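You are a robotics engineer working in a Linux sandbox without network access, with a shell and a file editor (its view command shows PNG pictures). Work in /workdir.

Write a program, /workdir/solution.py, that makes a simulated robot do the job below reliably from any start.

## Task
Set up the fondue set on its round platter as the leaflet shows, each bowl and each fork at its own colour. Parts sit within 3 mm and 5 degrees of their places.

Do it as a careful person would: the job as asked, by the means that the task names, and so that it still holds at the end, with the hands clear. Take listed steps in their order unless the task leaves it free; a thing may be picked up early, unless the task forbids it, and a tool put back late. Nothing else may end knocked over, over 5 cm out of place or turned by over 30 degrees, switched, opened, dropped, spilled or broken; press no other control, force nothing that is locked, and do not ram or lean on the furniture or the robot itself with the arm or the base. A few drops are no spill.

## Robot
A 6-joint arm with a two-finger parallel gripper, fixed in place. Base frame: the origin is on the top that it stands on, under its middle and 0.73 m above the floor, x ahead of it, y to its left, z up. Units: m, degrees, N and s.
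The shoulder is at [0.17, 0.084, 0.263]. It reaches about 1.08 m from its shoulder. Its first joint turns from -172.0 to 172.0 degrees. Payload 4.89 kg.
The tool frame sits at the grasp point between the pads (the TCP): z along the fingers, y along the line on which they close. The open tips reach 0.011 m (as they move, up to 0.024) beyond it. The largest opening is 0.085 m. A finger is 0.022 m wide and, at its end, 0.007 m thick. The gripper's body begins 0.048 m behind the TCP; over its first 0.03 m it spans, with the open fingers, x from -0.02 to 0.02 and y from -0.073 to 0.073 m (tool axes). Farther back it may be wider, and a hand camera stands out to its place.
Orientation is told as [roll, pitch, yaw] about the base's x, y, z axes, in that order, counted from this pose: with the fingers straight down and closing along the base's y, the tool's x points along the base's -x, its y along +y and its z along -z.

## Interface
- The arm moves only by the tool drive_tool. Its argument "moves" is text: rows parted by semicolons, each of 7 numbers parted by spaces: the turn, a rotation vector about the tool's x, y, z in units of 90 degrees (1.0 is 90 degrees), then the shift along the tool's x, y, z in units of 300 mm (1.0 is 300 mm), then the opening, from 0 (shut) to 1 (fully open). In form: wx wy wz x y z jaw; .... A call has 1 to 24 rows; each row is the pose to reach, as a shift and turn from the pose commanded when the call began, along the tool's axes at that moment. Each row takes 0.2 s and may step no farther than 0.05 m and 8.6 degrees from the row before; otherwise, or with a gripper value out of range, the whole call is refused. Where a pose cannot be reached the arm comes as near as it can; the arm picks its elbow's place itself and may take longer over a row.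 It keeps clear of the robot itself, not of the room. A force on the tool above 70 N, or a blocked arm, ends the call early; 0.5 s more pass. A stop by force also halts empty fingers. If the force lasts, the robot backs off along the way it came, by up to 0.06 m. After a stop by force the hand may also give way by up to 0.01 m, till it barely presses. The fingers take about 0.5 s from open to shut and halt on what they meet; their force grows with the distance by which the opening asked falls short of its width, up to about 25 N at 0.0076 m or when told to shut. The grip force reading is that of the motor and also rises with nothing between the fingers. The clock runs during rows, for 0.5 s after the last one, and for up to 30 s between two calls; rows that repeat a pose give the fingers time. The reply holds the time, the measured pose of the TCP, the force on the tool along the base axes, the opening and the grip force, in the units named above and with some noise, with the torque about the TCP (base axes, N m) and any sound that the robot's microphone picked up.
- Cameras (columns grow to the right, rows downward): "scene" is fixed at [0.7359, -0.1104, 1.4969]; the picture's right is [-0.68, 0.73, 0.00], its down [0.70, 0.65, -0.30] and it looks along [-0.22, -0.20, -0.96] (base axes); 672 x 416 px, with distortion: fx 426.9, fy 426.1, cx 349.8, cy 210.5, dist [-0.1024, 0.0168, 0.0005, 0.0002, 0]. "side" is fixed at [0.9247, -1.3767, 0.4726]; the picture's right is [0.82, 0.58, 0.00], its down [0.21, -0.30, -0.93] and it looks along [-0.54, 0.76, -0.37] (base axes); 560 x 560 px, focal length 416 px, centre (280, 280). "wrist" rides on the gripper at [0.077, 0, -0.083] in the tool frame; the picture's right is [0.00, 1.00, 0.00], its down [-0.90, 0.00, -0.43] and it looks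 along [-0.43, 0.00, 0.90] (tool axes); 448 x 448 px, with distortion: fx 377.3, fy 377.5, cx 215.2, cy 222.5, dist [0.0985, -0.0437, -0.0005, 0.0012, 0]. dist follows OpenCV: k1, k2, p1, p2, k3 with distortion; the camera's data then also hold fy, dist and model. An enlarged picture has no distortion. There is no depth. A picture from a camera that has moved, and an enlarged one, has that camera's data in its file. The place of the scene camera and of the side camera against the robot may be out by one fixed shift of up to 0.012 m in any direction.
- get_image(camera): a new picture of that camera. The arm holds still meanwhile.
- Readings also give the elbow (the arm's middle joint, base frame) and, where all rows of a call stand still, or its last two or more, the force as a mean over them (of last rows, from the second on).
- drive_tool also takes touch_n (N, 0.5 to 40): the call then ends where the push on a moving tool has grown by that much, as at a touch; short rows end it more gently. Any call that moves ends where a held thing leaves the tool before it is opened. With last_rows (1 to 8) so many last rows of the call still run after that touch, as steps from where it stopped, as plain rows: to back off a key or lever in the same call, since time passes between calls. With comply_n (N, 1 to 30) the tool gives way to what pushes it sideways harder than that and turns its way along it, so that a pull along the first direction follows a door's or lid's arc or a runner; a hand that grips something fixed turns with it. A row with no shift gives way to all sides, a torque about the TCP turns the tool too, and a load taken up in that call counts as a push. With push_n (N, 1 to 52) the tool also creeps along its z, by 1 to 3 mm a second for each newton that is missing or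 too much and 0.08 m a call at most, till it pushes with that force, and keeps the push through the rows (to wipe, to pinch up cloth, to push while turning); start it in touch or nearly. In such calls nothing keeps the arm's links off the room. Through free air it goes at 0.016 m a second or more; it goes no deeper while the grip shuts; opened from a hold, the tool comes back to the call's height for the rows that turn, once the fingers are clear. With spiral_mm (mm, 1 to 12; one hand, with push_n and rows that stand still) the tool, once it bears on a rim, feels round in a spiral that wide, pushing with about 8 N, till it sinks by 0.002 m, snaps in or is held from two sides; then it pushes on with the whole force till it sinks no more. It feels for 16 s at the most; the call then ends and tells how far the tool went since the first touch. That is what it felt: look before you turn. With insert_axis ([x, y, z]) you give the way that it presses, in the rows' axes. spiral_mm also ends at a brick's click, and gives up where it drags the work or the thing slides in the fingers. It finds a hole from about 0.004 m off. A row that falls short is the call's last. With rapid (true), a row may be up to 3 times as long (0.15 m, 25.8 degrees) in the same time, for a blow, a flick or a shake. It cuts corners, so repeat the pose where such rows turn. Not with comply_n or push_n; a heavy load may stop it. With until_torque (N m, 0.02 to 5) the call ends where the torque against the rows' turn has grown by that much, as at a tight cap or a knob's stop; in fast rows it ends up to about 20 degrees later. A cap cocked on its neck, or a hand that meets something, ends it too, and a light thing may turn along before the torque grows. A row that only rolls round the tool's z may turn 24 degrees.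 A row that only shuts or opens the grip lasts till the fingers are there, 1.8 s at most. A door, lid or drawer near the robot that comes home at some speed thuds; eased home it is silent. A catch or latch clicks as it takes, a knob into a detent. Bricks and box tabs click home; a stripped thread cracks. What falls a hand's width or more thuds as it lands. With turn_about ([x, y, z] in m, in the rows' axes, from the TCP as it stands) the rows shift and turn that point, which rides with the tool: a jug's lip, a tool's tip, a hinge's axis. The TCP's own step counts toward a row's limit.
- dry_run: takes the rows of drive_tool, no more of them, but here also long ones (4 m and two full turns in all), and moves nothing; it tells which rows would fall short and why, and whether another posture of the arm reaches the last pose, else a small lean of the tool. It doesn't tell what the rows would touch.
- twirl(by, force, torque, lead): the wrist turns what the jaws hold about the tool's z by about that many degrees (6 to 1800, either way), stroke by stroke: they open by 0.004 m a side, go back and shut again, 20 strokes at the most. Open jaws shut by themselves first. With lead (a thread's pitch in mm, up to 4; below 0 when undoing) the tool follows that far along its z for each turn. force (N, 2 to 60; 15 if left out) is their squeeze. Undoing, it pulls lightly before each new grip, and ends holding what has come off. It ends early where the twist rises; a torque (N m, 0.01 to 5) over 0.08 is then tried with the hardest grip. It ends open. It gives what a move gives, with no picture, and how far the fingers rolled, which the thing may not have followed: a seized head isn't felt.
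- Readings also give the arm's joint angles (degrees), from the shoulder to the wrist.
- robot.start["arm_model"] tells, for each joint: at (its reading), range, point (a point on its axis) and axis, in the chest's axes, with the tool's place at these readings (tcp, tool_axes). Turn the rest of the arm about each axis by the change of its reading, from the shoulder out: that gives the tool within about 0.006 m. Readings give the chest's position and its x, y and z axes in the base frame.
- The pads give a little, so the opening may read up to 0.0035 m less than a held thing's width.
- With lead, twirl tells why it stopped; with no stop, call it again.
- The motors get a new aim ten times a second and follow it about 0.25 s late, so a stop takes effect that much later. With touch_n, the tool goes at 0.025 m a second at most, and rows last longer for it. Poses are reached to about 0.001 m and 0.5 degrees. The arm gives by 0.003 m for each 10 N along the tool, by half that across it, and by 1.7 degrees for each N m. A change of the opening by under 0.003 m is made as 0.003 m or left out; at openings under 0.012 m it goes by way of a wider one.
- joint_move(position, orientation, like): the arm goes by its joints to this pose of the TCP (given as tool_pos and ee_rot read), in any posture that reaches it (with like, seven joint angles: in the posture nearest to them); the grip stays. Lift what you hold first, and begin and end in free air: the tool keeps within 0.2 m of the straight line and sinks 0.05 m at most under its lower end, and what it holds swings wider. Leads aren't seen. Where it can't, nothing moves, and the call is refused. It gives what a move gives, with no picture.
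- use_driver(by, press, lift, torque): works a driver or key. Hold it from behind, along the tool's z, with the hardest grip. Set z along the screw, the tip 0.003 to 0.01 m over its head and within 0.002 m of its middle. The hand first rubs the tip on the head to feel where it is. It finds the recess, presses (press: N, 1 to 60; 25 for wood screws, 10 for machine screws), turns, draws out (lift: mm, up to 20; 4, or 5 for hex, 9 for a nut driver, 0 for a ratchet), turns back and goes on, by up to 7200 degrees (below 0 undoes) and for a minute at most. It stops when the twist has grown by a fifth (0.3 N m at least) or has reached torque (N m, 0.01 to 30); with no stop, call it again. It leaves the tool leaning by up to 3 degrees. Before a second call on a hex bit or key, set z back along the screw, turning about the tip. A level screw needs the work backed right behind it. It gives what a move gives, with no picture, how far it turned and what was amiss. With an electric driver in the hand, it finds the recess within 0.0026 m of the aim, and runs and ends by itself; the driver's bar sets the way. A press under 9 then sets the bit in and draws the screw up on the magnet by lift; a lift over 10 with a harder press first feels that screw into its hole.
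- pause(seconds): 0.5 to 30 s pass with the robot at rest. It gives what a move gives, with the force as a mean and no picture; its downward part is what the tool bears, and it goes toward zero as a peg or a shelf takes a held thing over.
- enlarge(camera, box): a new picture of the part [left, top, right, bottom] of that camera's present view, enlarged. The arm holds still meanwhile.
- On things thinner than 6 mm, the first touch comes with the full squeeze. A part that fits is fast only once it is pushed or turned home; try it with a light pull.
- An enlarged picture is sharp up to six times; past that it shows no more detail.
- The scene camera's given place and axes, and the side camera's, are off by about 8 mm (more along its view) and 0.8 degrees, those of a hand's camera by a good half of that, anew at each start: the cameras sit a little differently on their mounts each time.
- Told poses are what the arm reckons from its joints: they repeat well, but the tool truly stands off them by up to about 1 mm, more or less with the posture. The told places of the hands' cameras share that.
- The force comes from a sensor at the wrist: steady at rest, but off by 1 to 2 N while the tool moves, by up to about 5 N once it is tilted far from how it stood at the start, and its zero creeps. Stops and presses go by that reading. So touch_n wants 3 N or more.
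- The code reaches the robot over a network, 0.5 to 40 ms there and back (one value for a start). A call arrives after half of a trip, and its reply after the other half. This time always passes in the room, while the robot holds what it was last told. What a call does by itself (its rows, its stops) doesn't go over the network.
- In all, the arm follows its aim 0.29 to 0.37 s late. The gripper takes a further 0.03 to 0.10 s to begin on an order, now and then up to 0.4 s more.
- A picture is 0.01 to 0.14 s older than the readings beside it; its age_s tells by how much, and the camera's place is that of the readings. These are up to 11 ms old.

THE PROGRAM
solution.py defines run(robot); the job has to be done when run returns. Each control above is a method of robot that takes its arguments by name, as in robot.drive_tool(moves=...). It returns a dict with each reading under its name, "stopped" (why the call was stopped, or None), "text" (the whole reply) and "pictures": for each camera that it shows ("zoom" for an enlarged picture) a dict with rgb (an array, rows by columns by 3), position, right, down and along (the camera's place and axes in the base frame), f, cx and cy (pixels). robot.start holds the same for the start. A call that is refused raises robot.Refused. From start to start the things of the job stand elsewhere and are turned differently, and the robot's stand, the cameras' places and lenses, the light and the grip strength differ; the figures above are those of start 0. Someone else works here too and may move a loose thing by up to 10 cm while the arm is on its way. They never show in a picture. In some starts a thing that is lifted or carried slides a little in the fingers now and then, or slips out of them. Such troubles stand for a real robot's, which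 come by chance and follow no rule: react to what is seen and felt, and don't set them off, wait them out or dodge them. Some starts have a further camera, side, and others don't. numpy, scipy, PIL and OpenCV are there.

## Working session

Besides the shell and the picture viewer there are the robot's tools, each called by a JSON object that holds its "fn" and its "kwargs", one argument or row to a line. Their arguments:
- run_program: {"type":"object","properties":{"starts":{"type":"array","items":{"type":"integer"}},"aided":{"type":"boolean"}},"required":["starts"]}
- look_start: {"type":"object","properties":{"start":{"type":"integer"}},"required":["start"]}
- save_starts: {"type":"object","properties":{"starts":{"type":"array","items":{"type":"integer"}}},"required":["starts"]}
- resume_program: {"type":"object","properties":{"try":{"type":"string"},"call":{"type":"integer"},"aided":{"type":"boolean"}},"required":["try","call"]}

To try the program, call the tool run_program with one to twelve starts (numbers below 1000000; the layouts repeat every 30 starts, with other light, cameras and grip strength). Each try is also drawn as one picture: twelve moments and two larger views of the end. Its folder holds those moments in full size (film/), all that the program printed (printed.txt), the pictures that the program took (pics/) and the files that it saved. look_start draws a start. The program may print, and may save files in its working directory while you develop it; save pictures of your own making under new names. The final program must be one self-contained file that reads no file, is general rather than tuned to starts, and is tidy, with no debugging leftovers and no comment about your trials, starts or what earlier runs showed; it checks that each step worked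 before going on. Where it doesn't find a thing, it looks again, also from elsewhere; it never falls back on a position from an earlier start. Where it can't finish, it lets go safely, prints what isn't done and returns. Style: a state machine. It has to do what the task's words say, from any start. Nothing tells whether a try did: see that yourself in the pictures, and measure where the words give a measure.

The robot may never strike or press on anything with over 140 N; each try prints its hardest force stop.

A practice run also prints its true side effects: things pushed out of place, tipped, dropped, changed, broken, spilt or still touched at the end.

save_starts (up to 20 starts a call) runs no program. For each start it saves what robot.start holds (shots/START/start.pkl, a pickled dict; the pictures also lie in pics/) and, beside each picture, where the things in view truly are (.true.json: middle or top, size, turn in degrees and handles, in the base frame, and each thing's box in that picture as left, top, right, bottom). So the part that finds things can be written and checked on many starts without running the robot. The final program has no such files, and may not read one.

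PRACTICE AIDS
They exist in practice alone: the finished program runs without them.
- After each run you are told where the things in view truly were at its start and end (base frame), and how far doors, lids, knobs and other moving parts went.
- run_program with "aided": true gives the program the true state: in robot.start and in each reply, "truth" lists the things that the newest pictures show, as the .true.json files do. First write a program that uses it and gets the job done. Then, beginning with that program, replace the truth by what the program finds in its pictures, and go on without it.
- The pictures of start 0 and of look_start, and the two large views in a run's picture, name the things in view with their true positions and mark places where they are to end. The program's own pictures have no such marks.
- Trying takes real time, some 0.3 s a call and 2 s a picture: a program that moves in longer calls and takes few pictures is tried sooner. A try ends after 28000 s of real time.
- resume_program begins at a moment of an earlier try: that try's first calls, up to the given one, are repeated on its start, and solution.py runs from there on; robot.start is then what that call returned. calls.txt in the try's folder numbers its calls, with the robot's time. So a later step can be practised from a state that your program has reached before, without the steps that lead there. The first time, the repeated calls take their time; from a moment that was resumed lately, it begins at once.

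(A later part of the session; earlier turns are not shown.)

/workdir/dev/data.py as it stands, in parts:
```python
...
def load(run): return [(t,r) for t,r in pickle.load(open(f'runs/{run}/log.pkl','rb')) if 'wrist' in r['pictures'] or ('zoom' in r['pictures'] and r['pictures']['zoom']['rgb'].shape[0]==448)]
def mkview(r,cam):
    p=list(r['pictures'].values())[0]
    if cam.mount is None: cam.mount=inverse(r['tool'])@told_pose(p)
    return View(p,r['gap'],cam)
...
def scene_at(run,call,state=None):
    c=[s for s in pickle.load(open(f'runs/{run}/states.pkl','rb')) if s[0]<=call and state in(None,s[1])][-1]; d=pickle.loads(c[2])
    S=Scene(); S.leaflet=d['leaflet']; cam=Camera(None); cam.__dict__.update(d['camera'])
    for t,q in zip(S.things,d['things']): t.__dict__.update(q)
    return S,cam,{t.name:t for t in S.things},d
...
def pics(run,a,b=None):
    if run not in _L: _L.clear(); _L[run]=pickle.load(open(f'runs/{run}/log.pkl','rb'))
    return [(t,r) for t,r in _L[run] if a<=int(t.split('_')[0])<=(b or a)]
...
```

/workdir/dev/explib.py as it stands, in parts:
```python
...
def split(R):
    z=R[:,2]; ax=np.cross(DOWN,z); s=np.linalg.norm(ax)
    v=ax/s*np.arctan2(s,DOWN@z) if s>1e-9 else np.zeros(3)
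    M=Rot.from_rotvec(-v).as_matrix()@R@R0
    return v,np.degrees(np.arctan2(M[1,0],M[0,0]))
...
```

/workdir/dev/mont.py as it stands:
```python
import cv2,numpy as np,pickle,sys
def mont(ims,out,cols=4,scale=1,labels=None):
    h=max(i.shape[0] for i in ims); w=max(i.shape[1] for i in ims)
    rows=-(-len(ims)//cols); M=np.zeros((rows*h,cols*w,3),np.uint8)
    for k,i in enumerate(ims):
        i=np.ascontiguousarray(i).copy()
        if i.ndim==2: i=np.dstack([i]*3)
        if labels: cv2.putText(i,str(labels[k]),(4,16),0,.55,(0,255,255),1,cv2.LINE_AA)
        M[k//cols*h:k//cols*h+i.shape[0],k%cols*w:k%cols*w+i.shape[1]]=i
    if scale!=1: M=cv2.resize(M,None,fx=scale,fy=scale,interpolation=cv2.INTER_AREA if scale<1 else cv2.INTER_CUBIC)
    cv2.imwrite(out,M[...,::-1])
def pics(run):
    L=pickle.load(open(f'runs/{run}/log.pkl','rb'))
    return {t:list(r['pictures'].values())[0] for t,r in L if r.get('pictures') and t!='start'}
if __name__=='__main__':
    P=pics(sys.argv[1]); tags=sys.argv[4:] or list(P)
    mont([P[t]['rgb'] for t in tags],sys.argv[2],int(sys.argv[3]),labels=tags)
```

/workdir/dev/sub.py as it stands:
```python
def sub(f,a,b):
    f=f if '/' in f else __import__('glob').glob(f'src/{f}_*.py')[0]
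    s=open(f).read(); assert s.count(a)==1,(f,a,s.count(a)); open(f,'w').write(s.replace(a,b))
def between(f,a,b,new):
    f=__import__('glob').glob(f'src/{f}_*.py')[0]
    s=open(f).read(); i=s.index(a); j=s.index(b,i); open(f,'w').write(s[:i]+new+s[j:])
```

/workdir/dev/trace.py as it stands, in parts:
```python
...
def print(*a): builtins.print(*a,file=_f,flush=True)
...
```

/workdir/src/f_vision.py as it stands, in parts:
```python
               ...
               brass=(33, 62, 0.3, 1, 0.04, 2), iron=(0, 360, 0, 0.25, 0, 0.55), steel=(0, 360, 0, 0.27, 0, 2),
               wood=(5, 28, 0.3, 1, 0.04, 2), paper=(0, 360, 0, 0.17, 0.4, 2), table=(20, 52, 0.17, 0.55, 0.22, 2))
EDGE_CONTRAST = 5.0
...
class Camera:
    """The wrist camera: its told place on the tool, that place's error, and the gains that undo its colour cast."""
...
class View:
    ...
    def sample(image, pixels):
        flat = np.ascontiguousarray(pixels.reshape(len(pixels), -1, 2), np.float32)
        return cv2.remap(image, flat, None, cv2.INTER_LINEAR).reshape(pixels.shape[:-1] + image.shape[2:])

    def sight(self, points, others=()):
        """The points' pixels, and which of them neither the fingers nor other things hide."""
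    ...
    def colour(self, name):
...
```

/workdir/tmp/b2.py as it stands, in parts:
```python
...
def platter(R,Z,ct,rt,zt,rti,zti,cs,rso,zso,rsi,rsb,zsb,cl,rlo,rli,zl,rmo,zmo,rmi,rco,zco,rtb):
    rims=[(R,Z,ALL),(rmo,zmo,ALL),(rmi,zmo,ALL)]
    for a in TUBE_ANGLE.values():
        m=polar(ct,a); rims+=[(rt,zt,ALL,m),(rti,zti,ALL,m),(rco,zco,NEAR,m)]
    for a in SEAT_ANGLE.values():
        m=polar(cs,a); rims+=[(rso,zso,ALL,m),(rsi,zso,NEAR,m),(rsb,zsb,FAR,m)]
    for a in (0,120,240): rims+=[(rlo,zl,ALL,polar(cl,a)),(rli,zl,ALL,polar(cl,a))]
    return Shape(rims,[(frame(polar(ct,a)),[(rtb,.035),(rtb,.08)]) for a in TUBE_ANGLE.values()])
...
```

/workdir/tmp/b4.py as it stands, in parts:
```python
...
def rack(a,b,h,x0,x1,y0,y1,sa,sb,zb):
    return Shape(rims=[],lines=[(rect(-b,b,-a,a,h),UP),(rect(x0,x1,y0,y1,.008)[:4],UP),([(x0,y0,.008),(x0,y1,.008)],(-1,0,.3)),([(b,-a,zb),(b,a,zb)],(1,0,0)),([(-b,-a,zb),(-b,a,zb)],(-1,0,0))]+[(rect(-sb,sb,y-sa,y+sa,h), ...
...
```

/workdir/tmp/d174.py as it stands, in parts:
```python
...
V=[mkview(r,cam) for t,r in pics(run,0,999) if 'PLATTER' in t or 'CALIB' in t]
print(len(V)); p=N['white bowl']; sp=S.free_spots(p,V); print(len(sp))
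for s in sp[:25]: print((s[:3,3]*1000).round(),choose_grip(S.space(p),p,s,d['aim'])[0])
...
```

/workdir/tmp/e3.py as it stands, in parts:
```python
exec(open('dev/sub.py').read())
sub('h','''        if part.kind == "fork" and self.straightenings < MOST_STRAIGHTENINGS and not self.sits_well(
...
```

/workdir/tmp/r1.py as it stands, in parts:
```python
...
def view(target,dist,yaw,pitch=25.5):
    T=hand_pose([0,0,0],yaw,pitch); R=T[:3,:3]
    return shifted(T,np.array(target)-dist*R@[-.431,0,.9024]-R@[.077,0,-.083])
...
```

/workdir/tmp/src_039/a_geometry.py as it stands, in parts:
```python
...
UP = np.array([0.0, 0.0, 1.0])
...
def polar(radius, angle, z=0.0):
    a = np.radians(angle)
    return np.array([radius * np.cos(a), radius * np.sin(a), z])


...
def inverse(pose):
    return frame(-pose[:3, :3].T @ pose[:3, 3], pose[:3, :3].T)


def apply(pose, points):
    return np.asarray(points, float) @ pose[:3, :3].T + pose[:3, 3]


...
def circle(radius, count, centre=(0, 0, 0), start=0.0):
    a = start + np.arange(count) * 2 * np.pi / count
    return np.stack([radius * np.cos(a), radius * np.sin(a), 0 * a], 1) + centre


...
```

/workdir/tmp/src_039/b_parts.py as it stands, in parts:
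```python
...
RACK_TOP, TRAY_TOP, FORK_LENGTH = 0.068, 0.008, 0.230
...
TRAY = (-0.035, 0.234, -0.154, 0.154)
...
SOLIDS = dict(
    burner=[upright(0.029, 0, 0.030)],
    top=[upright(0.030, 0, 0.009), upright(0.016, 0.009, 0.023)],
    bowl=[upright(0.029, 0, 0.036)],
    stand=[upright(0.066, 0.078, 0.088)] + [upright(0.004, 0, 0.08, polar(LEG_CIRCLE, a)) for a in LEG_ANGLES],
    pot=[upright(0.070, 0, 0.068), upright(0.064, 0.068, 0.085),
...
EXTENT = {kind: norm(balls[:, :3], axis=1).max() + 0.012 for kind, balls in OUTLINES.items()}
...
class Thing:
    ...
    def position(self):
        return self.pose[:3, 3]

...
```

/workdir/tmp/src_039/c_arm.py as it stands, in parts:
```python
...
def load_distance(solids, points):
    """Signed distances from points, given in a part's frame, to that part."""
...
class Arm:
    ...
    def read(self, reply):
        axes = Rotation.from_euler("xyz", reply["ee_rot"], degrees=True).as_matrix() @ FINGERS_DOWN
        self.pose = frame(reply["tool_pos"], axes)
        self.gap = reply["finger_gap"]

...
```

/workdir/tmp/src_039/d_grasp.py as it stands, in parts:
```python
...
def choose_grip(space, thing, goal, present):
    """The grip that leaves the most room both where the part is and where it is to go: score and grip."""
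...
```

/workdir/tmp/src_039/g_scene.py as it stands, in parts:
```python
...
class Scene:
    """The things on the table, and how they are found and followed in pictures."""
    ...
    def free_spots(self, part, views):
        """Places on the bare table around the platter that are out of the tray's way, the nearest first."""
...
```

```bash
cd /workdir && cat > tmp/mkspots.py <<'E'
exec(open('dev/data.py').read())
import os
out={}
for d in sorted(glob.glob('runs/0*_start*')):
    run=d.split('/')[1]
    if int(run[:3]) not in (23,24,25,31,36,38,40) or not os.path.exists(d+'/states.pkl') or not os.path.exists(d+'/log.pkl'): continue
    try:
        sts=[s for s in pickle.load(open(f'runs/{run}/states.pkl','rb')) if s[1]=='CHOOSE']
        if not sts: continue
        S,cam,N,dd=scene_at(run,sts[0][0],'CHOOSE')
        R=[r for t,r in pics(run,0,sts[0][0]) if 'PLATTER' in t or 'CALIB' in t]
        out[run]=(sts[0][2],[dict(pictures=r['pictures'],gap=r['gap'],tool=r['tool']) for r in R])
        print(run,len(R),cam.balance,flush=True)
    except Exception as e: print(run,'ERR',e)
pickle.dump(out,open('tmp/spots.pkl','wb'))
E
timeout 550 python3 tmp/mkspots.py; ls -la tmp/spots.pkl
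```

```text
023_start72 6 [1. 1. 1.]
023_start73 6 [0.99 0.99 1.02]
023_start74 6 [0.93 1.01 1.06]
023_start75 6 [0.93 0.97 1.12]
023_start77 6 [0.99 1.   1.02]
023_start78 8 [0.98 0.98 1.04]
023_start79 6 [0.99 0.99 1.02]
023_start80 6 [1. 1. 1.]
023_start81 6 [1. 1. 1.]
023_start82 6 [0.94 0.99 1.08]
023_start83 8 [0.96 1.   1.05]
024_start104 6 [0.92 0.99 1.11]
024_start106 8 [0.97 0.99 1.04]
024_start107 6 [0.92 1.01 1.08]
024_start109 6 [0.95 0.98 1.07]
024_start61 6 [1.02 1.   0.98]
024_start84 6 [0.98 0.98 1.04]
024_start85 6 [0.98 0.99 1.03]
024_start86 6 [0.97 1.   1.04]
024_start88 6 [1.01 0.99 1.  ]
024_start89 6 [0.97 0.99 1.04]
024_start90 6 [0.95 1.   1.05]
025_start100 6 [0.99 0.98 1.03]
025_start117 6 [1.   0.99 1.  ]
025_start137 6 [0.96 0.99 1.05]
025_start91 6 [0.92 0.99 1.1 ]
025_start92 6 [1.   1.   0.99]
025_start93 6 [0.98 1.   1.03]
025_start94 6 [0.96 1.   1.04]
025_start95 6 [1. 1. 1.]
025_start96 6 [1.   0.99 1.02]
025_start97 6 [0.97 1.   1.04]
025_start98 6 [0.99 0.99 1.02]
025_start99 6 [0.9  0.99 1.14]
031_start121 6 [0.99 1.   1.01]
031_start122 6 [0.93 1.   1.08]
031_start123 6 [0.97 0.99 1.04]
031_start124 6 [1.03 0.98 1.  ]
031_start125 6 [0.98 0.99 1.03]
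031_start126 6 [0.97 1.   1.04]
031_start127 6 [1.02 1.   0.99]
031_start128 6 [1.   1.01 0.99]
031_start129 6 [0.95 0.99 1.07]
031_start130 6 [0.94 1.   1.08]
031_start131 6 [0.93 0.99 1.09]
031_start132 6 [0.93 0.98 1.1 ]
036_start146 6 [0.98 0.99 1.04]
036_start147 6 [1.01 1.   0.99]
036_start148 6 [0.97 1.   1.03]
036_start149 6 [0.98 0.99 1.03]
036_start150 6 [0.96 0.99 1.05]
036_start151 6 [0.97 1.   1.04]
036_start152 6 [0.97 0.99 1.04]
036_start153 6 [0.96 0.99 1.05]
036_start154 6 [0.96 0.98 1.06]
036_start155 6 [0.94 0.99 1.07]
036_start156 6 [0.97 1.   1.04]
036_start157 6 [0.99 0.98 1.03]
038_start158 6 [1.02 0.98 1.  ]
038_start159 6 [0.97 1.   1.04]
038_start160 6 [0.95 0.99 1.07]
038_start161 6 [0.99 1.   1.01]
038_start162 6 [0.99 0.99 1.01]
038_start163 6 [0.99 0.99 1.01]
038_start164 6 [0.94 0.99 1.08]
038_start165 6 [0.96 1.   1.04]
038_start166 6 [0.98 0.99 1.04]
038_start167 6 [1.01 0.99 1.  ]
038_start168 6 [0.88 1.01 1.14]
038_start169 6 [0.96 0.99 1.05]
040_start174 6 [1. 1. 1.]
-rw-r--r-- 1 agent agent 261636055 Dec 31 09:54 tmp/spots.pkl
```

```bash
cd /workdir && cat > tmp/sp1.py <<'E'
exec(open('dev/data.py').read())
D=pickle.load(open('tmp/spots.pkl','rb'))
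def get(run):
    d=pickle.loads(D[run][0]); S=Scene(); S.leaflet=d['leaflet']; cam=Camera(None); cam.__dict__.update(d['camera'])
    for t,q in zip(S.things,d['things']): t.__dict__.update(q)
    return S,cam,{t.name:t for t in S.things},[mkview(r,cam) for r in D[run][1]]
if __name__=='__main__':
    rows=[]
    for run in ['040_start174','023_start72','023_start80','023_start81','025_start95']:
        S,cam,N,V=get(run)
        rows.append(np.hstack([cv2.resize(v.rgb,(300,300),interpolation=cv2.INTER_AREA) for v in V[:6]]))
    cv2.imwrite('tmp/a.png',np.vstack(rows)[...,::-1])
E
python3 tmp/sp1.py
```

```text
(no output)
```

View /workdir/tmp/a.png

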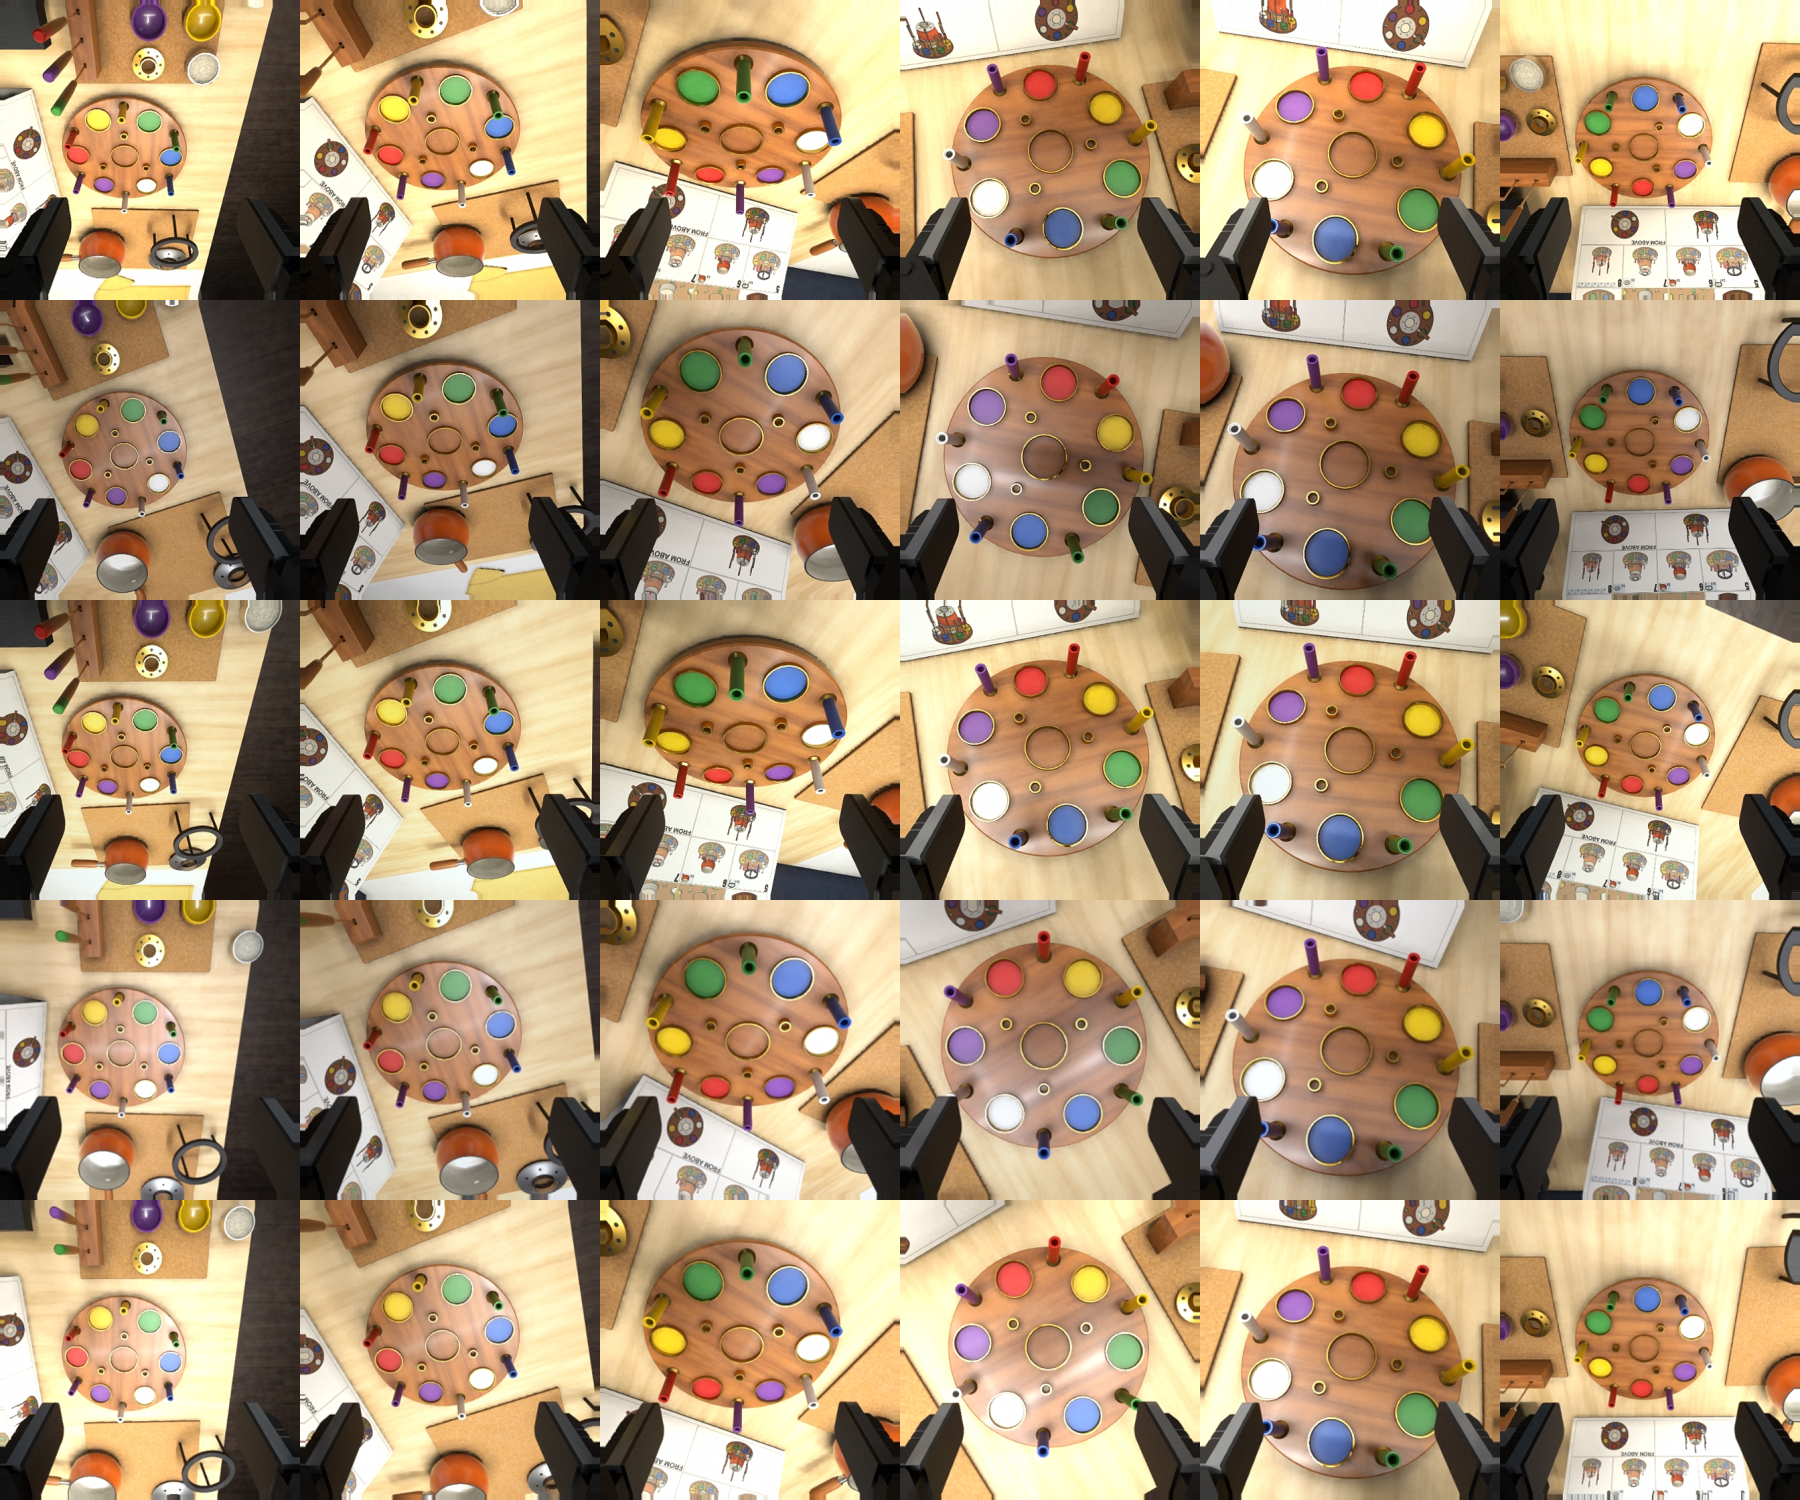

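```bash
cd /workdir && cp -r src tmp/src_039b 2>/dev/null; cat > tmp/sp2.py <<'E'
__name__='x'
exec(open('tmp/sp1.py').read())
def spots(S,part,views,mask):
    space, out = S.space(part), []
    for distance, bearing in itertools.product((0.2, 0.23, 0.26, 0.3), range(0, 360, 6)):
        spot = S.platter.position + polar(distance, bearing)
        if abs(apply(inverse(S.rack.pose), spot)[1]) < TRAY[3] + EXTENT[part.kind] or (load_distance(SOLIDS[part.kind], space.points - spot) - space.radii).min() < 0.022: continue
        around = np.vstack([circle(EXTENT[part.kind], 24, spot), spot])
        bare = [view.sample(mask(view), pixels).mean() / 255 for view in views for pixels, seen in [view.sight(around)] if seen.all()]
        if bare and np.median(bare) > 0.9: out.append(spot)
    return out
old=lambda v:v.colour('table')
def new(v):
    if 'n' not in v.maps: v.maps['n']=np.where(cv2.blur(v.rgb[...,1],(3,3))>225,255,v.colour('table')).astype(np.uint8)
    return v.maps['n']
def bird(S,V):
    n=300; g=np.array([[0,.003,0],[.003,0,0],[0,0,0]]); o=S.platter.position-[.45,.45,0]
    st=[]
    for v in V:
        eye=v.pose; H=v.matrix@eye[:3,:3].T@(np.array([[.003,0,0],[0,.003,0],[0,0,0]])+np.outer(o-eye[:3,3],UP))
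        im=cv2.warpPerspective(v.rgb,H,(n,n),flags=cv2.INTER_LINEAR|cv2.WARP_INVERSE_MAP).astype(float); m=cv2.warpPerspective(v.free,H,(n,n),flags=cv2.INTER_NEAREST|cv2.WARP_INVERSE_MAP)
        im[m==0]=np.nan; st.append(im)
    import warnings; warnings.simplefilter('ignore')
    return np.nan_to_num(np.nanmedian(st,0)).astype(np.uint8),o
ims=[]
for run in D:
    S,cam,N,V=get(run); p=N['white bowl']
    a,b=spots(S,p,V,old),spots(S,p,V,new)
    print(run,len(a),len(b),end=' | ')
    if len(b)>len(a)+1 or len(b)<6:
        im,o=bird(S,V)
        for s in b: cv2.circle(im,tuple(((s-o)[:2]/.003).astype(int).tolist()),2,(255,0,0),-1)
        for s in a: cv2.circle(im,tuple(((s-o)[:2]/.003).astype(int).tolist()),2,(0,0,255),-1)
        cv2.putText(im,run[9:],(5,20),0,.6,(0,255,0),2); ims.append(im)
while len(ims)%6: ims.append(ims[0]*0)
cv2.imwrite('tmp/a.png',np.vstack([np.hstack(ims[i:i+6]) for i in range(0,len(ims),6)])[...,::-1])
E
timeout 550 python3 tmp/sp2.py
```

```text
023_start72 28 28 | 023_start73 53 53 | 023_start74 35 35 | 023_start75 26 27 | 023_start77 21 21 | 023_start78 27 27 | 023_start79 29 32 | 023_start80 32 49 | 023_start81 32 33 | 023_start82 23 23 | 023_start83 17 17 | 024_start104 19 19 | 024_start106 30 32 | 024_start107 12 14 | 024_start109 23 24 | 024_start61 50 50 | 024_start84 15 18 | 024_start85 49 49 | 024_start86 41 41 | 024_start88 31 33 | 024_start89 49 50 | 024_start90 22 22 | 025_start100 30 30 | 025_start117 30 30 | 025_start137 14 14 | 025_start91 13 13 | 025_start92 45 45 | 025_start93 33 33 | 025_start94 27 27 | 025_start95 10 66 | 025_start96 22 24 | 025_start97 9 9 | 025_start98 18 19 | 025_start99 16 16 | 031_start121 44 45 | 031_start122 39 39 | 031_start123 37 37 | 031_start124 31 31 | 031_start125 49 49 | 031_start126 38 39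 | 031_start127 16 16 | 031_start128 33 33 | 031_start129 23 23 | 031_start130 28 28 | 031_start131 16 17 | 031_start132 10 10 | 036_start146 35 35 | 036_start147 32 32 | 036_start148 21 21 | 036_start149 29 29 | 036_start150 49 49 | 036_start151 43 45 | 036_start152 14 14 | 036_start153 20 20 | 036_start154 21 21 | 036_start155 28 28 | 036_start156 35 36 | 036_start157 15 15 | 038_start158 28 28 | 038_start159 27 27 | 038_start160 27 27 | 038_start161 20 21 | 038_start162 23 25 | 038_start163 23 23 | 038_start164 30 30 | 038_start165 33 33 | 038_start166 51 51 | 038_start167 15 15 | 038_start168 46 46 | 038_start169 16 16 | 040_start174 0 28 | 
```

View /workdir/tmp/a.png

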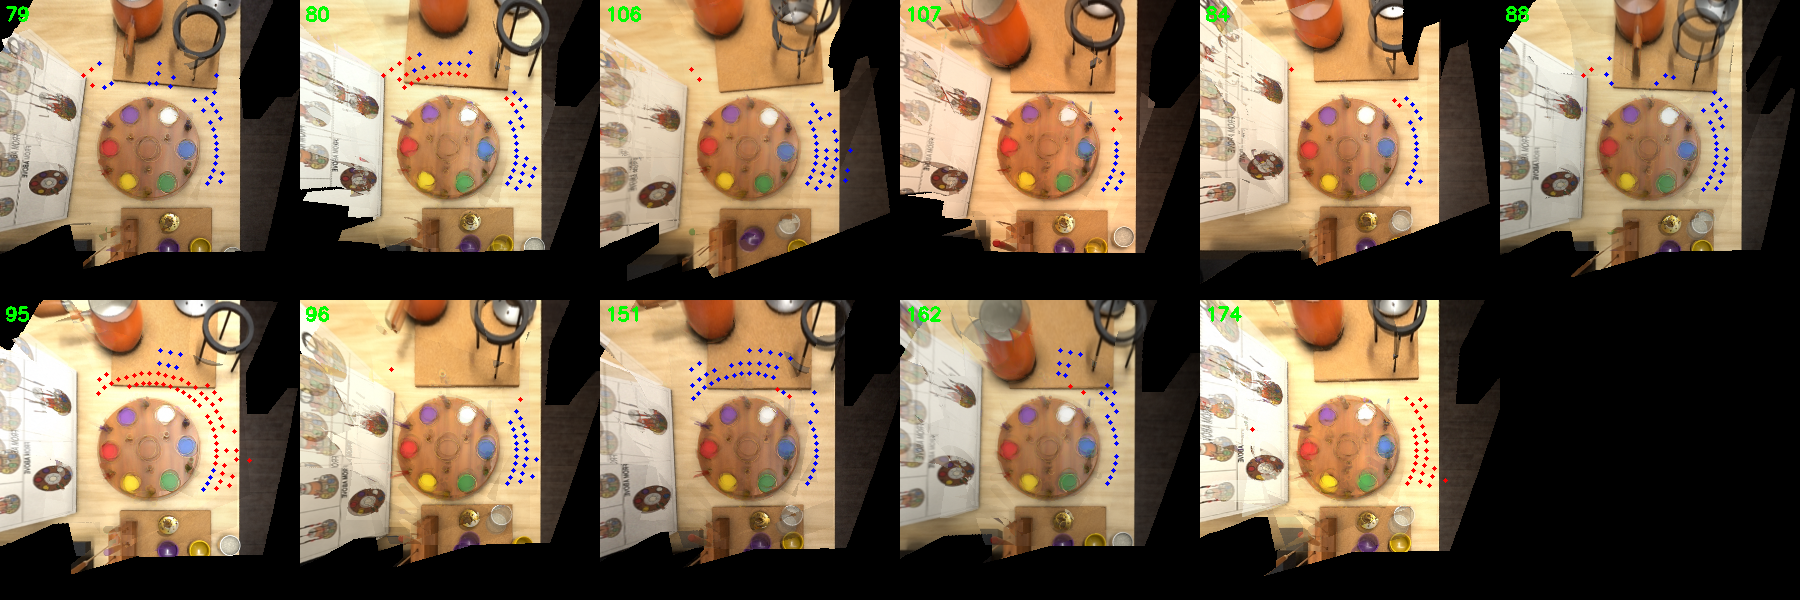

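```bash
cd /workdir && cat > tmp/sp3.py <<'E'
__name__='x'
exec(open('tmp/sp1.py').read())
ims=[]
for run,bs in (('024_start106',(0,18)),('025_start95',(6,)),('040_start174',(18,))):
    S,cam,N,V=get(run)
    for b in bs:
        spot=S.platter.position+polar(.3,b); around=np.vstack([circle(EXTENT['bowl'],24,spot),spot])
        for i,v in enumerate(V):
            px,seen=v.sight(around)
            if seen.all():
                print(run,b,i,v.sample(v.rgb,px).mean(0),v.sample(v.colour('table'),px).mean()/255)
                im=v.rgb.copy()
                for u in px: cv2.circle(im,tuple(u.astype(int).tolist()),2,(255,0,0),-1)
                ims.append(im)
print(EXTENT)
while len(ims)%4: ims.append(ims[0]*0)
cv2.imwrite('tmp/a.png',np.vstack([np.hstack(ims[i:i+4]) for i in range(0,len(ims),4)])[...,::-1])
E
timeout 550 python3 tmp/sp3.py
```

```text
024_start106 0 0 [110.92  91.92  69.8 ] 0.9487058823529412
024_start106 18 0 [120.8   99.88  75.28] 0.9474509803921568
025_start95 6 0 [124.56 116.12  96.72] 0.6622745098039216
040_start174 18 0 [133.12 119.08  90.4 ] 0.88
{'burner': np.float64(0.05372529209005014), 'top': np.float64(0.043320919526731644), 'bowl': np.float64(0.058227697325304875), 'stand': np.float64(0.122), 'pot': np.float64(0.17491129488160115), 'ring': np.float64(0.0775133574166368), 'fork': np.float64(0.23810000000000003), 'platter': np.float64(0.1596710533584697), 'rack': np.float64(0.14521771653950535), 'leaflet': np.float64(0.37900130789957687)}
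```

View /workdir/tmp/a.png

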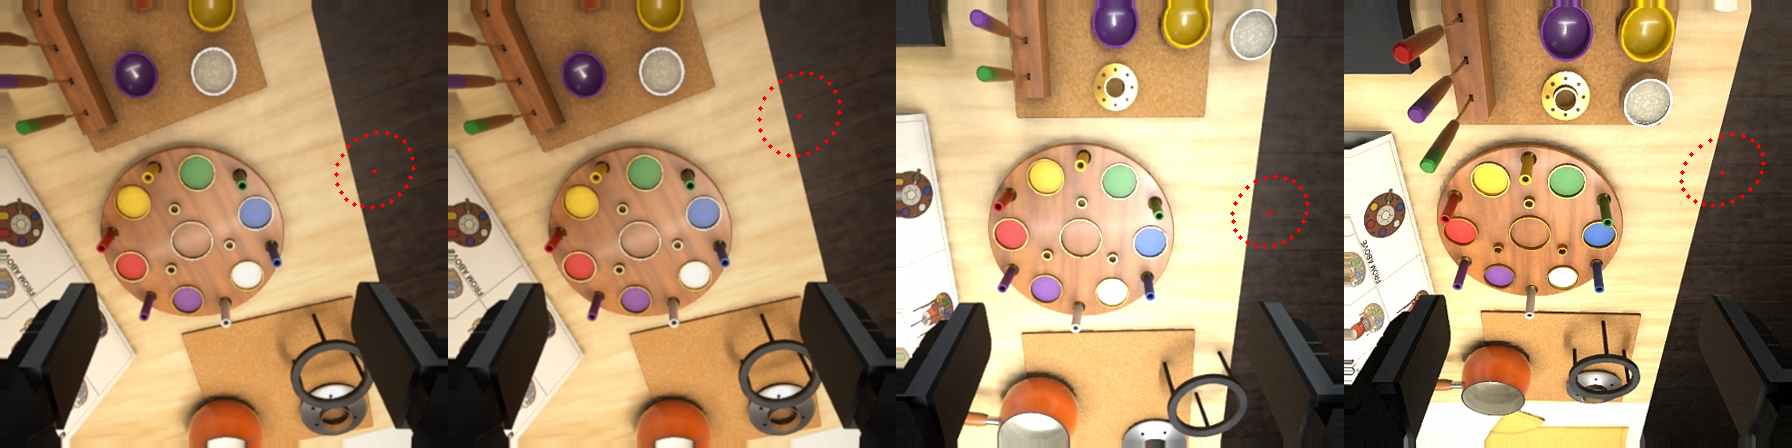

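```bash
cd /workdir && cat > tmp/sp4.py <<'E'
__name__='x'
exec(open('tmp/sp1.py').read())
res=dict(table=[],floor=[],cork=[])
for run in D:
    S,cam,N,V=get(run)
    P=dict(table=circle(.015,12,S.platter.position+polar(.19,0)),floor=circle(.015,12,S.platter.position+polar(.36,5)),cork=circle(.008,12,apply(S.rack.pose,(.05,-.14,TRAY_TOP))))
    for k,pts in P.items():
        for v in V:
            px,seen=v.sight(pts)
            if seen.all():
                b=(v.sample(cv2.blur(v.rgb,(3,3)),px)*cam.balance/255).astype(np.float32)
                h=np.median(cv2.cvtColor(b[None],cv2.COLOR_RGB2HSV)[0],0)
                res[k].append((*h,h[2]/np.median(v.rgb.max(2)/255)))
for k,a in res.items():
    print(k,len(a)); print(np.percentile(a,[0,1,5,50,95,99,100],axis=0).T)
print(TRAY)
E
timeout 550 python3 tmp/sp4.py
```

```text
table 259
[[32.48 33.06 33.84 36.05 44.55 60.   79.36]
 [ 0.13  0.19  0.25  0.29  0.33  0.35  0.36]
 [ 0.55  0.6   0.71  0.85  0.99  1.    1.  ]
 [ 1.05  1.07  1.12  1.24  1.39  1.48  1.51]]
floor 63
[[18.   18.05 18.42 21.62 24.82 25.4  25.48]
 [ 0.22  0.22  0.23  0.31  0.39  0.41  0.42]
 [ 0.1   0.1   0.11  0.16  0.21  0.25  0.26]
 [ 0.17  0.17  0.18  0.24  0.32  0.33  0.34]]
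cork 381
[[27.1  27.73 28.42 30.02 31.63 32.56 33.27]
 [ 0.49  0.5   0.52  0.55  0.58  0.6   0.61]
 [ 0.35  0.41  0.46  0.58  0.73  0.83  0.89]
 [ 0.63  0.65  0.72  0.87  1.02  1.05  1.11]]
(-0.035, 0.234, -0.154, 0.154)
```

```bash
cd /workdir && grep -n '"table"\|table=' src/*.py; python3 - <<'E'
exec(open('dev/sub.py').read())
sub('f','table=(20, 52, 0.17, 0.55, 0.22, 2))','table=(20, 90, 0.11, 0.44, 0.38, 2))')
E
sed -i 's/^old=.*/def old(v):\n    if "o" not in v.maps: COLOURS["o"]=(20,52,.17,.55,.22,2); v.colour("o")\n    return v.maps["o"]/; s/a,b=spots(S,p,V,old),spots(S,p,V,new)/a=[];b=spots(S,p,V,lambda v:v.colour("table"))/; s/if len(b)>len(a)+1 or len(b)<6:/if True:/; s/%6/%12/; s/i:i+6/i:i+12/; s/len(ims),6)/len(ims),12)/; s/ims.append(im)$/ims.append(im[50:250,110:280])/; s/(5,20),0,.6/(115,70),0,.6/' tmp/sp2.py; timeout 550 python3 tmp/sp2.py
```

```text
src/f_vision.py:9:               wood=(5, 28, 0.3, 1, 0.04, 2), paper=(0, 360, 0, 0.17, 0.4, 2), table=(20, 52, 0.17, 0.55, 0.22, 2))
src/g_scene.py:248:            bare = [view.sample(view.colour("table"), pixels).mean() / 255
023_start72 0 7 | 023_start73 0 16 | 023_start74 0 13 | 023_start75 0 18 | 023_start77 0 9 | 023_start78 0 24 | 023_start79 0 15 | 023_start80 0 15 | 023_start81 0 18 | 023_start82 0 19 | 023_start83 0 11 | 024_start104 0 13 | 024_start106 0 21 | 024_start107 0 7 | 024_start109 0 15 | 024_start61 0 6 | 024_start84 0 15 | 024_start85 0 16 | 024_start86 0 16 | 024_start88 0 16 | 024_start89 0 20 | 024_start90 0 19 | 025_start100 0 18 | 025_start117 0 12 | 025_start137 0 7 | 025_start91 0 4 | 025_start92 0 12 | 025_start93 0 8 | 025_start94 0 13 | 025_start95 0 17 | 025_start96 0 10 | 025_start97 0 4 | 025_start98 0 13 | 025_start99 0 9 | 031_start121 0 5 | 031_start122 0 10 | 031_start123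 0 9 | 031_start124 0 14 | 031_start125 0 17 | 031_start126 0 9 | 031_start127 0 4 | 031_start128 0 14 | 031_start129 0 10 | 031_start130 0 18 | 031_start131 0 8 | 031_start132 0 3 | 036_start146 0 15 | 036_start147 0 11 | 036_start148 0 15 | 036_start149 0 22 | 036_start150 0 19 | 036_start151 0 5 | 036_start152 0 9 | 036_start153 0 10 | 036_start154 0 13 | 036_start155 0 17 | 036_start156 0 9 | 036_start157 0 4 | 038_start158 0 13 | 038_start159 0 10 | 038_start160 0 14 | 038_start161 0 10 | 038_start162 0 3 | 038_start163 0 18 | 038_start164 0 14 | 038_start165 0 18 | 038_start166 0 16 | 038_start167 0 7 | 038_start168 0 20 | 038_start169 0 13 | 040_start174 0 9 | 
```

View /workdir/tmp/a.png

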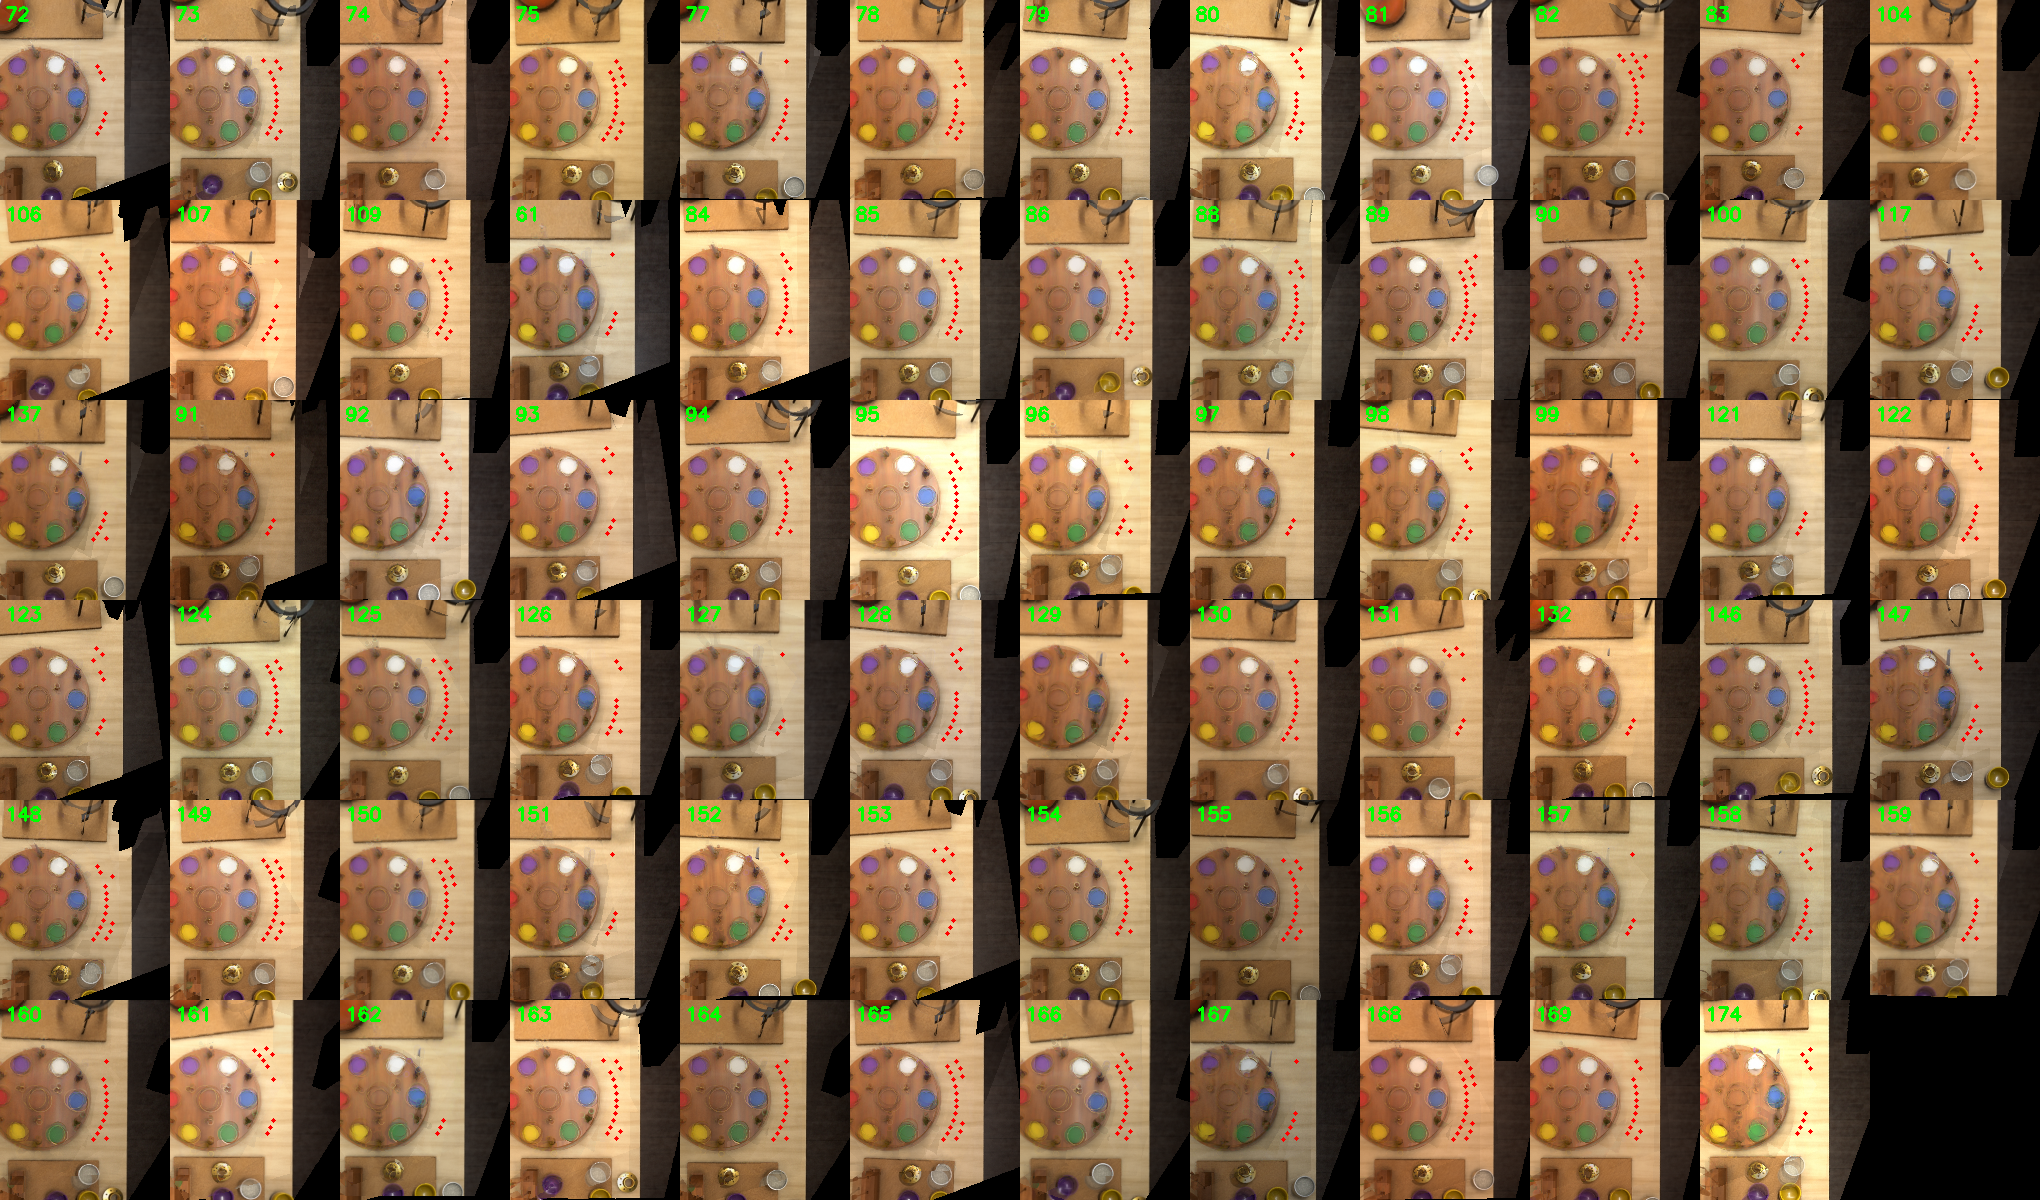

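```bash
cd /workdir && cat src/b_parts.py
```

```text
# ------------------------------------------------------------------ the set, as the leaflet shows it

SEAT_ANGLE = dict(red=90, purple=150, white=210, blue=270, yellow=30, green=330)
TUBE_ANGLE = dict(red=60, purple=120, white=180, blue=240, yellow=0, green=300)
LEG_ANGLES = (0, 120, 240)
SEAT_CIRCLE, TUBE_CIRCLE, LEG_CIRCLE = 0.1077, 0.1257, 0.059
PLATTER_TOP, TUBE_TOP = 0.022, 0.082
RACK_TOP, TRAY_TOP, FORK_LENGTH = 0.068, 0.008, 0.230
SLOTS = np.linspace(-0.1, 0.1, 6)
TRAY = (-0.035, 0.234, -0.154, 0.154)
LARGE = ("stand", "pot", "ring")


def on_leaflet(aside, up):
    """A point of the leaflet, a board that slopes back from its foot."""
    return np.array([-up / 2, aside, up * np.sqrt(0.75)])


def upright(radius, bottom, top, at=(0, 0, 0)):
    return np.array(at) + bottom * UP, np.array(at) + top * UP, radius


# Rough solids for keeping clear: cylinders given by both ends and the radius.
SOLIDS = dict(
    burner=[upright(0.029, 0, 0.030)],
    top=[upright(0.030, 0, 0.009), upright(0.016, 0.009, 0.023)],
    bowl=[upright(0.029, 0, 0.036)],
    stand=[upright(0.066, 0.078, 0.088)] + [upright(0.004, 0, 0.08, polar(LEG_CIRCLE, a)) for a in LEG_ANGLES],
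    pot=[upright(0.070, 0, 0.068), upright(0.064, 0.068, 0.085),
         (polar(0.07, 0, 0.0565), polar(0.16, 0, 0.0565), 0.012)],
    ring=[upright(0.064, 0, 0.014), upright(0.028, 0.014, 0.028)],
    fork=[upright(0.004, 0, 0.14), upright(0.0065, 0.14, FORK_LENGTH)],
    platter=[upright(0.145, 0.015, 0.024)]
    + [upright(0.0075, 0.02, TUBE_TOP, polar(TUBE_CIRCLE, a)) for a in TUBE_ANGLE.values()],
    rack=[(np.array([x, -0.124, z]), np.array([x, 0.124, z]), 0.009) for x in (-0.009, 0.009)
          for z in (0.02, 0.04, 0.06)],
    leaflet=[(on_leaflet(-0.215, up), on_leaflet(0.215, up), 0.006) for up in np.linspace(0, 0.3, 11)]
    + [upright(0.006, 0, on_leaflet(aside, up)[2], on_leaflet(aside, up) * [1, 1, 0])
       for aside in (-0.21, 0.21) for up in np.linspace(0.05, 0.3, 6)],
)
# Smallest turn about its axis that leaves a part looking the same (0: any turn does).
SYMMETRY = dict(burner=0, top=45, bowl=0, stand=120, pot=360, ring=60, fork=0, platter=360, rack=360, leaflet=360)
HEIGHT = dict(burner=0.030, top=0.023, bowl=0.036, stand=0.088, pot=0.085, ring=0.028, fork=FORK_LENGTH,
              platter=PLATTER_TOP, rack=RACK_TOP, leaflet=0.0)


def outline(solids):
    """Balls (x, y, z, radius) that trace the surface of a set of cylinders."""
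    balls = []
    for start, end, radius in solids:
        count, inset = int(norm(end - start) / 0.014) + 2, 0.6 * radius * unit(end - start)
        if radius <= 0.012:
            balls += [[*level, radius] for level in np.linspace(start + inset, end - inset, count)]
            continue
        levels = np.linspace(start, end, count)
        rings = [(level, radius) for level in levels] + [(end, r) for r in np.arange(0.01, radius - 0.01, 0.025)]
        for level, r in rings:
            balls += [[*point, 0.001] for point in circle(r, int(r / 0.0022) + 6, level)]
    return np.array(balls)


OUTLINES = {kind: outline(solids) for kind, solids in SOLIDS.items()}
EXTENT = {kind: norm(balls[:, :3], axis=1).max() + 0.012 for kind, balls in OUTLINES.items()}


def top_of(kind, pose):
    return apply(pose, HEIGHT[kind] * UP)


def middle_of(kind, pose):
    return apply(pose, HEIGHT[kind] / 2 * UP)


class Thing:
    """A loose thing and where it was last seen."""

    def __init__(self, kind, colour=None):
        self.kind, self.colour = kind, colour
        self.name = f"{colour} {kind}" if colour else kind
        self.pose = None
        self.is_set, self.in_doubt = False, True
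        self.looks = self.tries = self.objections = 0
        self.failed_grips = []

    @property
    def placed(self):
        """Whether it was set in its place and has not since shown out of it twice running."""
        return self.is_set and self.objections < 2

    @property
    def position(self):
        return self.pose[:3, 3]

    @property
    def middle(self):
        return middle_of(self.kind, self.pose)

    @property
    def top(self):
        return top_of(self.kind, self.pose)

    def balls(self):
        balls = OUTLINES[self.kind]
        return np.c_[apply(self.pose, balls[:, :3]), balls[:, 3]]

    def place_on_platter(self):
        """The thing's goal in the platter's frame."""
        if self.kind == "bowl":
            return frame(polar(SEAT_CIRCLE, SEAT_ANGLE[self.colour], PLATTER_TOP))
        if self.kind == "fork":
            return frame(polar(TUBE_CIRCLE, TUBE_ANGLE[self.colour], PLATTER_TOP))
        height = dict(burner=0.0, top=0.0235, stand=0.0, pot=0.0805, ring=0.159)[self.kind]
        return spun(SEAT_ANGLE["green"] if self.kind == "pot" else 0, (PLATTER_TOP + height) * UP)
```

```bash
cd /workdir && python3 - <<'E'
exec(open('dev/sub.py').read())
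sub('g','around = np.vstack([circle(EXTENT[part.kind], 24, spot), spot])','around = np.vstack([circle(SOLIDS[part.kind][0][2] + 0.012, 24, spot), spot])')
E
cat > tmp/sp5.py <<'E'
__name__='x'
exec(open('tmp/sp1.py').read())
src=open('tmp/sp2.py').read(); exec(src[src.index('def bird'):src.index('ims=[]')])
ims=[]
for run in D:
    S,cam,N,V=get(run); aim=pickle.loads(D[run][0])['aim']
    b=[s[:3,3] for s in S.free_spots(N['white bowl'],V)]
    im,o=bird(S,V)
    for s in b: cv2.circle(im,tuple(((s-o)[:2]/.003).astype(int).tolist()),2,(255,0,0),-1)
    n=0
    for p in sorted([p for p in S.parts if p.kind in('bowl','burner','top')],key=lambda p:-p.position[0])[:3]:
        for s in S.free_spots(p,V)[:25]:
            if choose_grip(S.space(p),p,s,aim)[1] is not None:
                p.pose=s; n+=1; cv2.circle(im,tuple(((s[:3,3]-o)[:2]/.003).astype(int).tolist()),10,(0,0,255),1); break
    print(run[9:],len(b),n,end=' | ',flush=True)
    cv2.putText(im,run[9:],(115,70),0,.6,(0,255,0),2); ims.append(im[50:250,110:280])
while len(ims)%12: ims.append(ims[0]*0)
cv2.imwrite('tmp/a.png',np.vstack([np.hstack(ims[i:i+12]) for i in range(0,len(ims),12)])[...,::-1])
E
timeout 570 python3 tmp/sp5.py
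```

```text
72 20 3 | 73 33 3 | 74 20 3 | 75 32 3 | 77 19 3 | 78 43 3 | 79 34 3 | 80 28 3 | 81 33 3 | 82 32 3 | 83 37 3 | 104 21 3 | 106 37 3 | 107 17 3 | 109 35 3 | 61 26 3 | 84 31 3 | 85 34 3 | 86 27 3 | 88 30 3 | 89 33 3 | 90 35 3 | 100 29 3 | 117 32 3 | 137 18 3 | 91 20 3 | 92 28 3 | 93 24 3 | 94 24 3 | 95 29 3 | 96 31 3 | 97 24 3 | 98 36 3 | 99 24 3 | 121 23 3 | 122 26 3 | 123 22 3 | 124 24 3 | 125 30 3 | 126 27 3 | 127 24 3 | 128 34 3 | 129 25 3 | 130 29 3 | 131 22 3 | 132 17 3 | 146 27 3 | 147 31 3 | 148 25 3 | 149 35 3 | 150 32 3 | 151 21 3 | 152 25 3 | 153 24 3 | 154 24 3 | 155 29 3 | 156 27 3 | 157 24 3 | 158 33 3 | 159 24 3 | 160 27 3 | 161 23 3 | 162 19 3 | 163 32 3 | 164 20 3 | 165 30 3 | 166 29 3 | 167 18 3 | 168 34 3 | 169 30 3 | 174 25 3 | 
```

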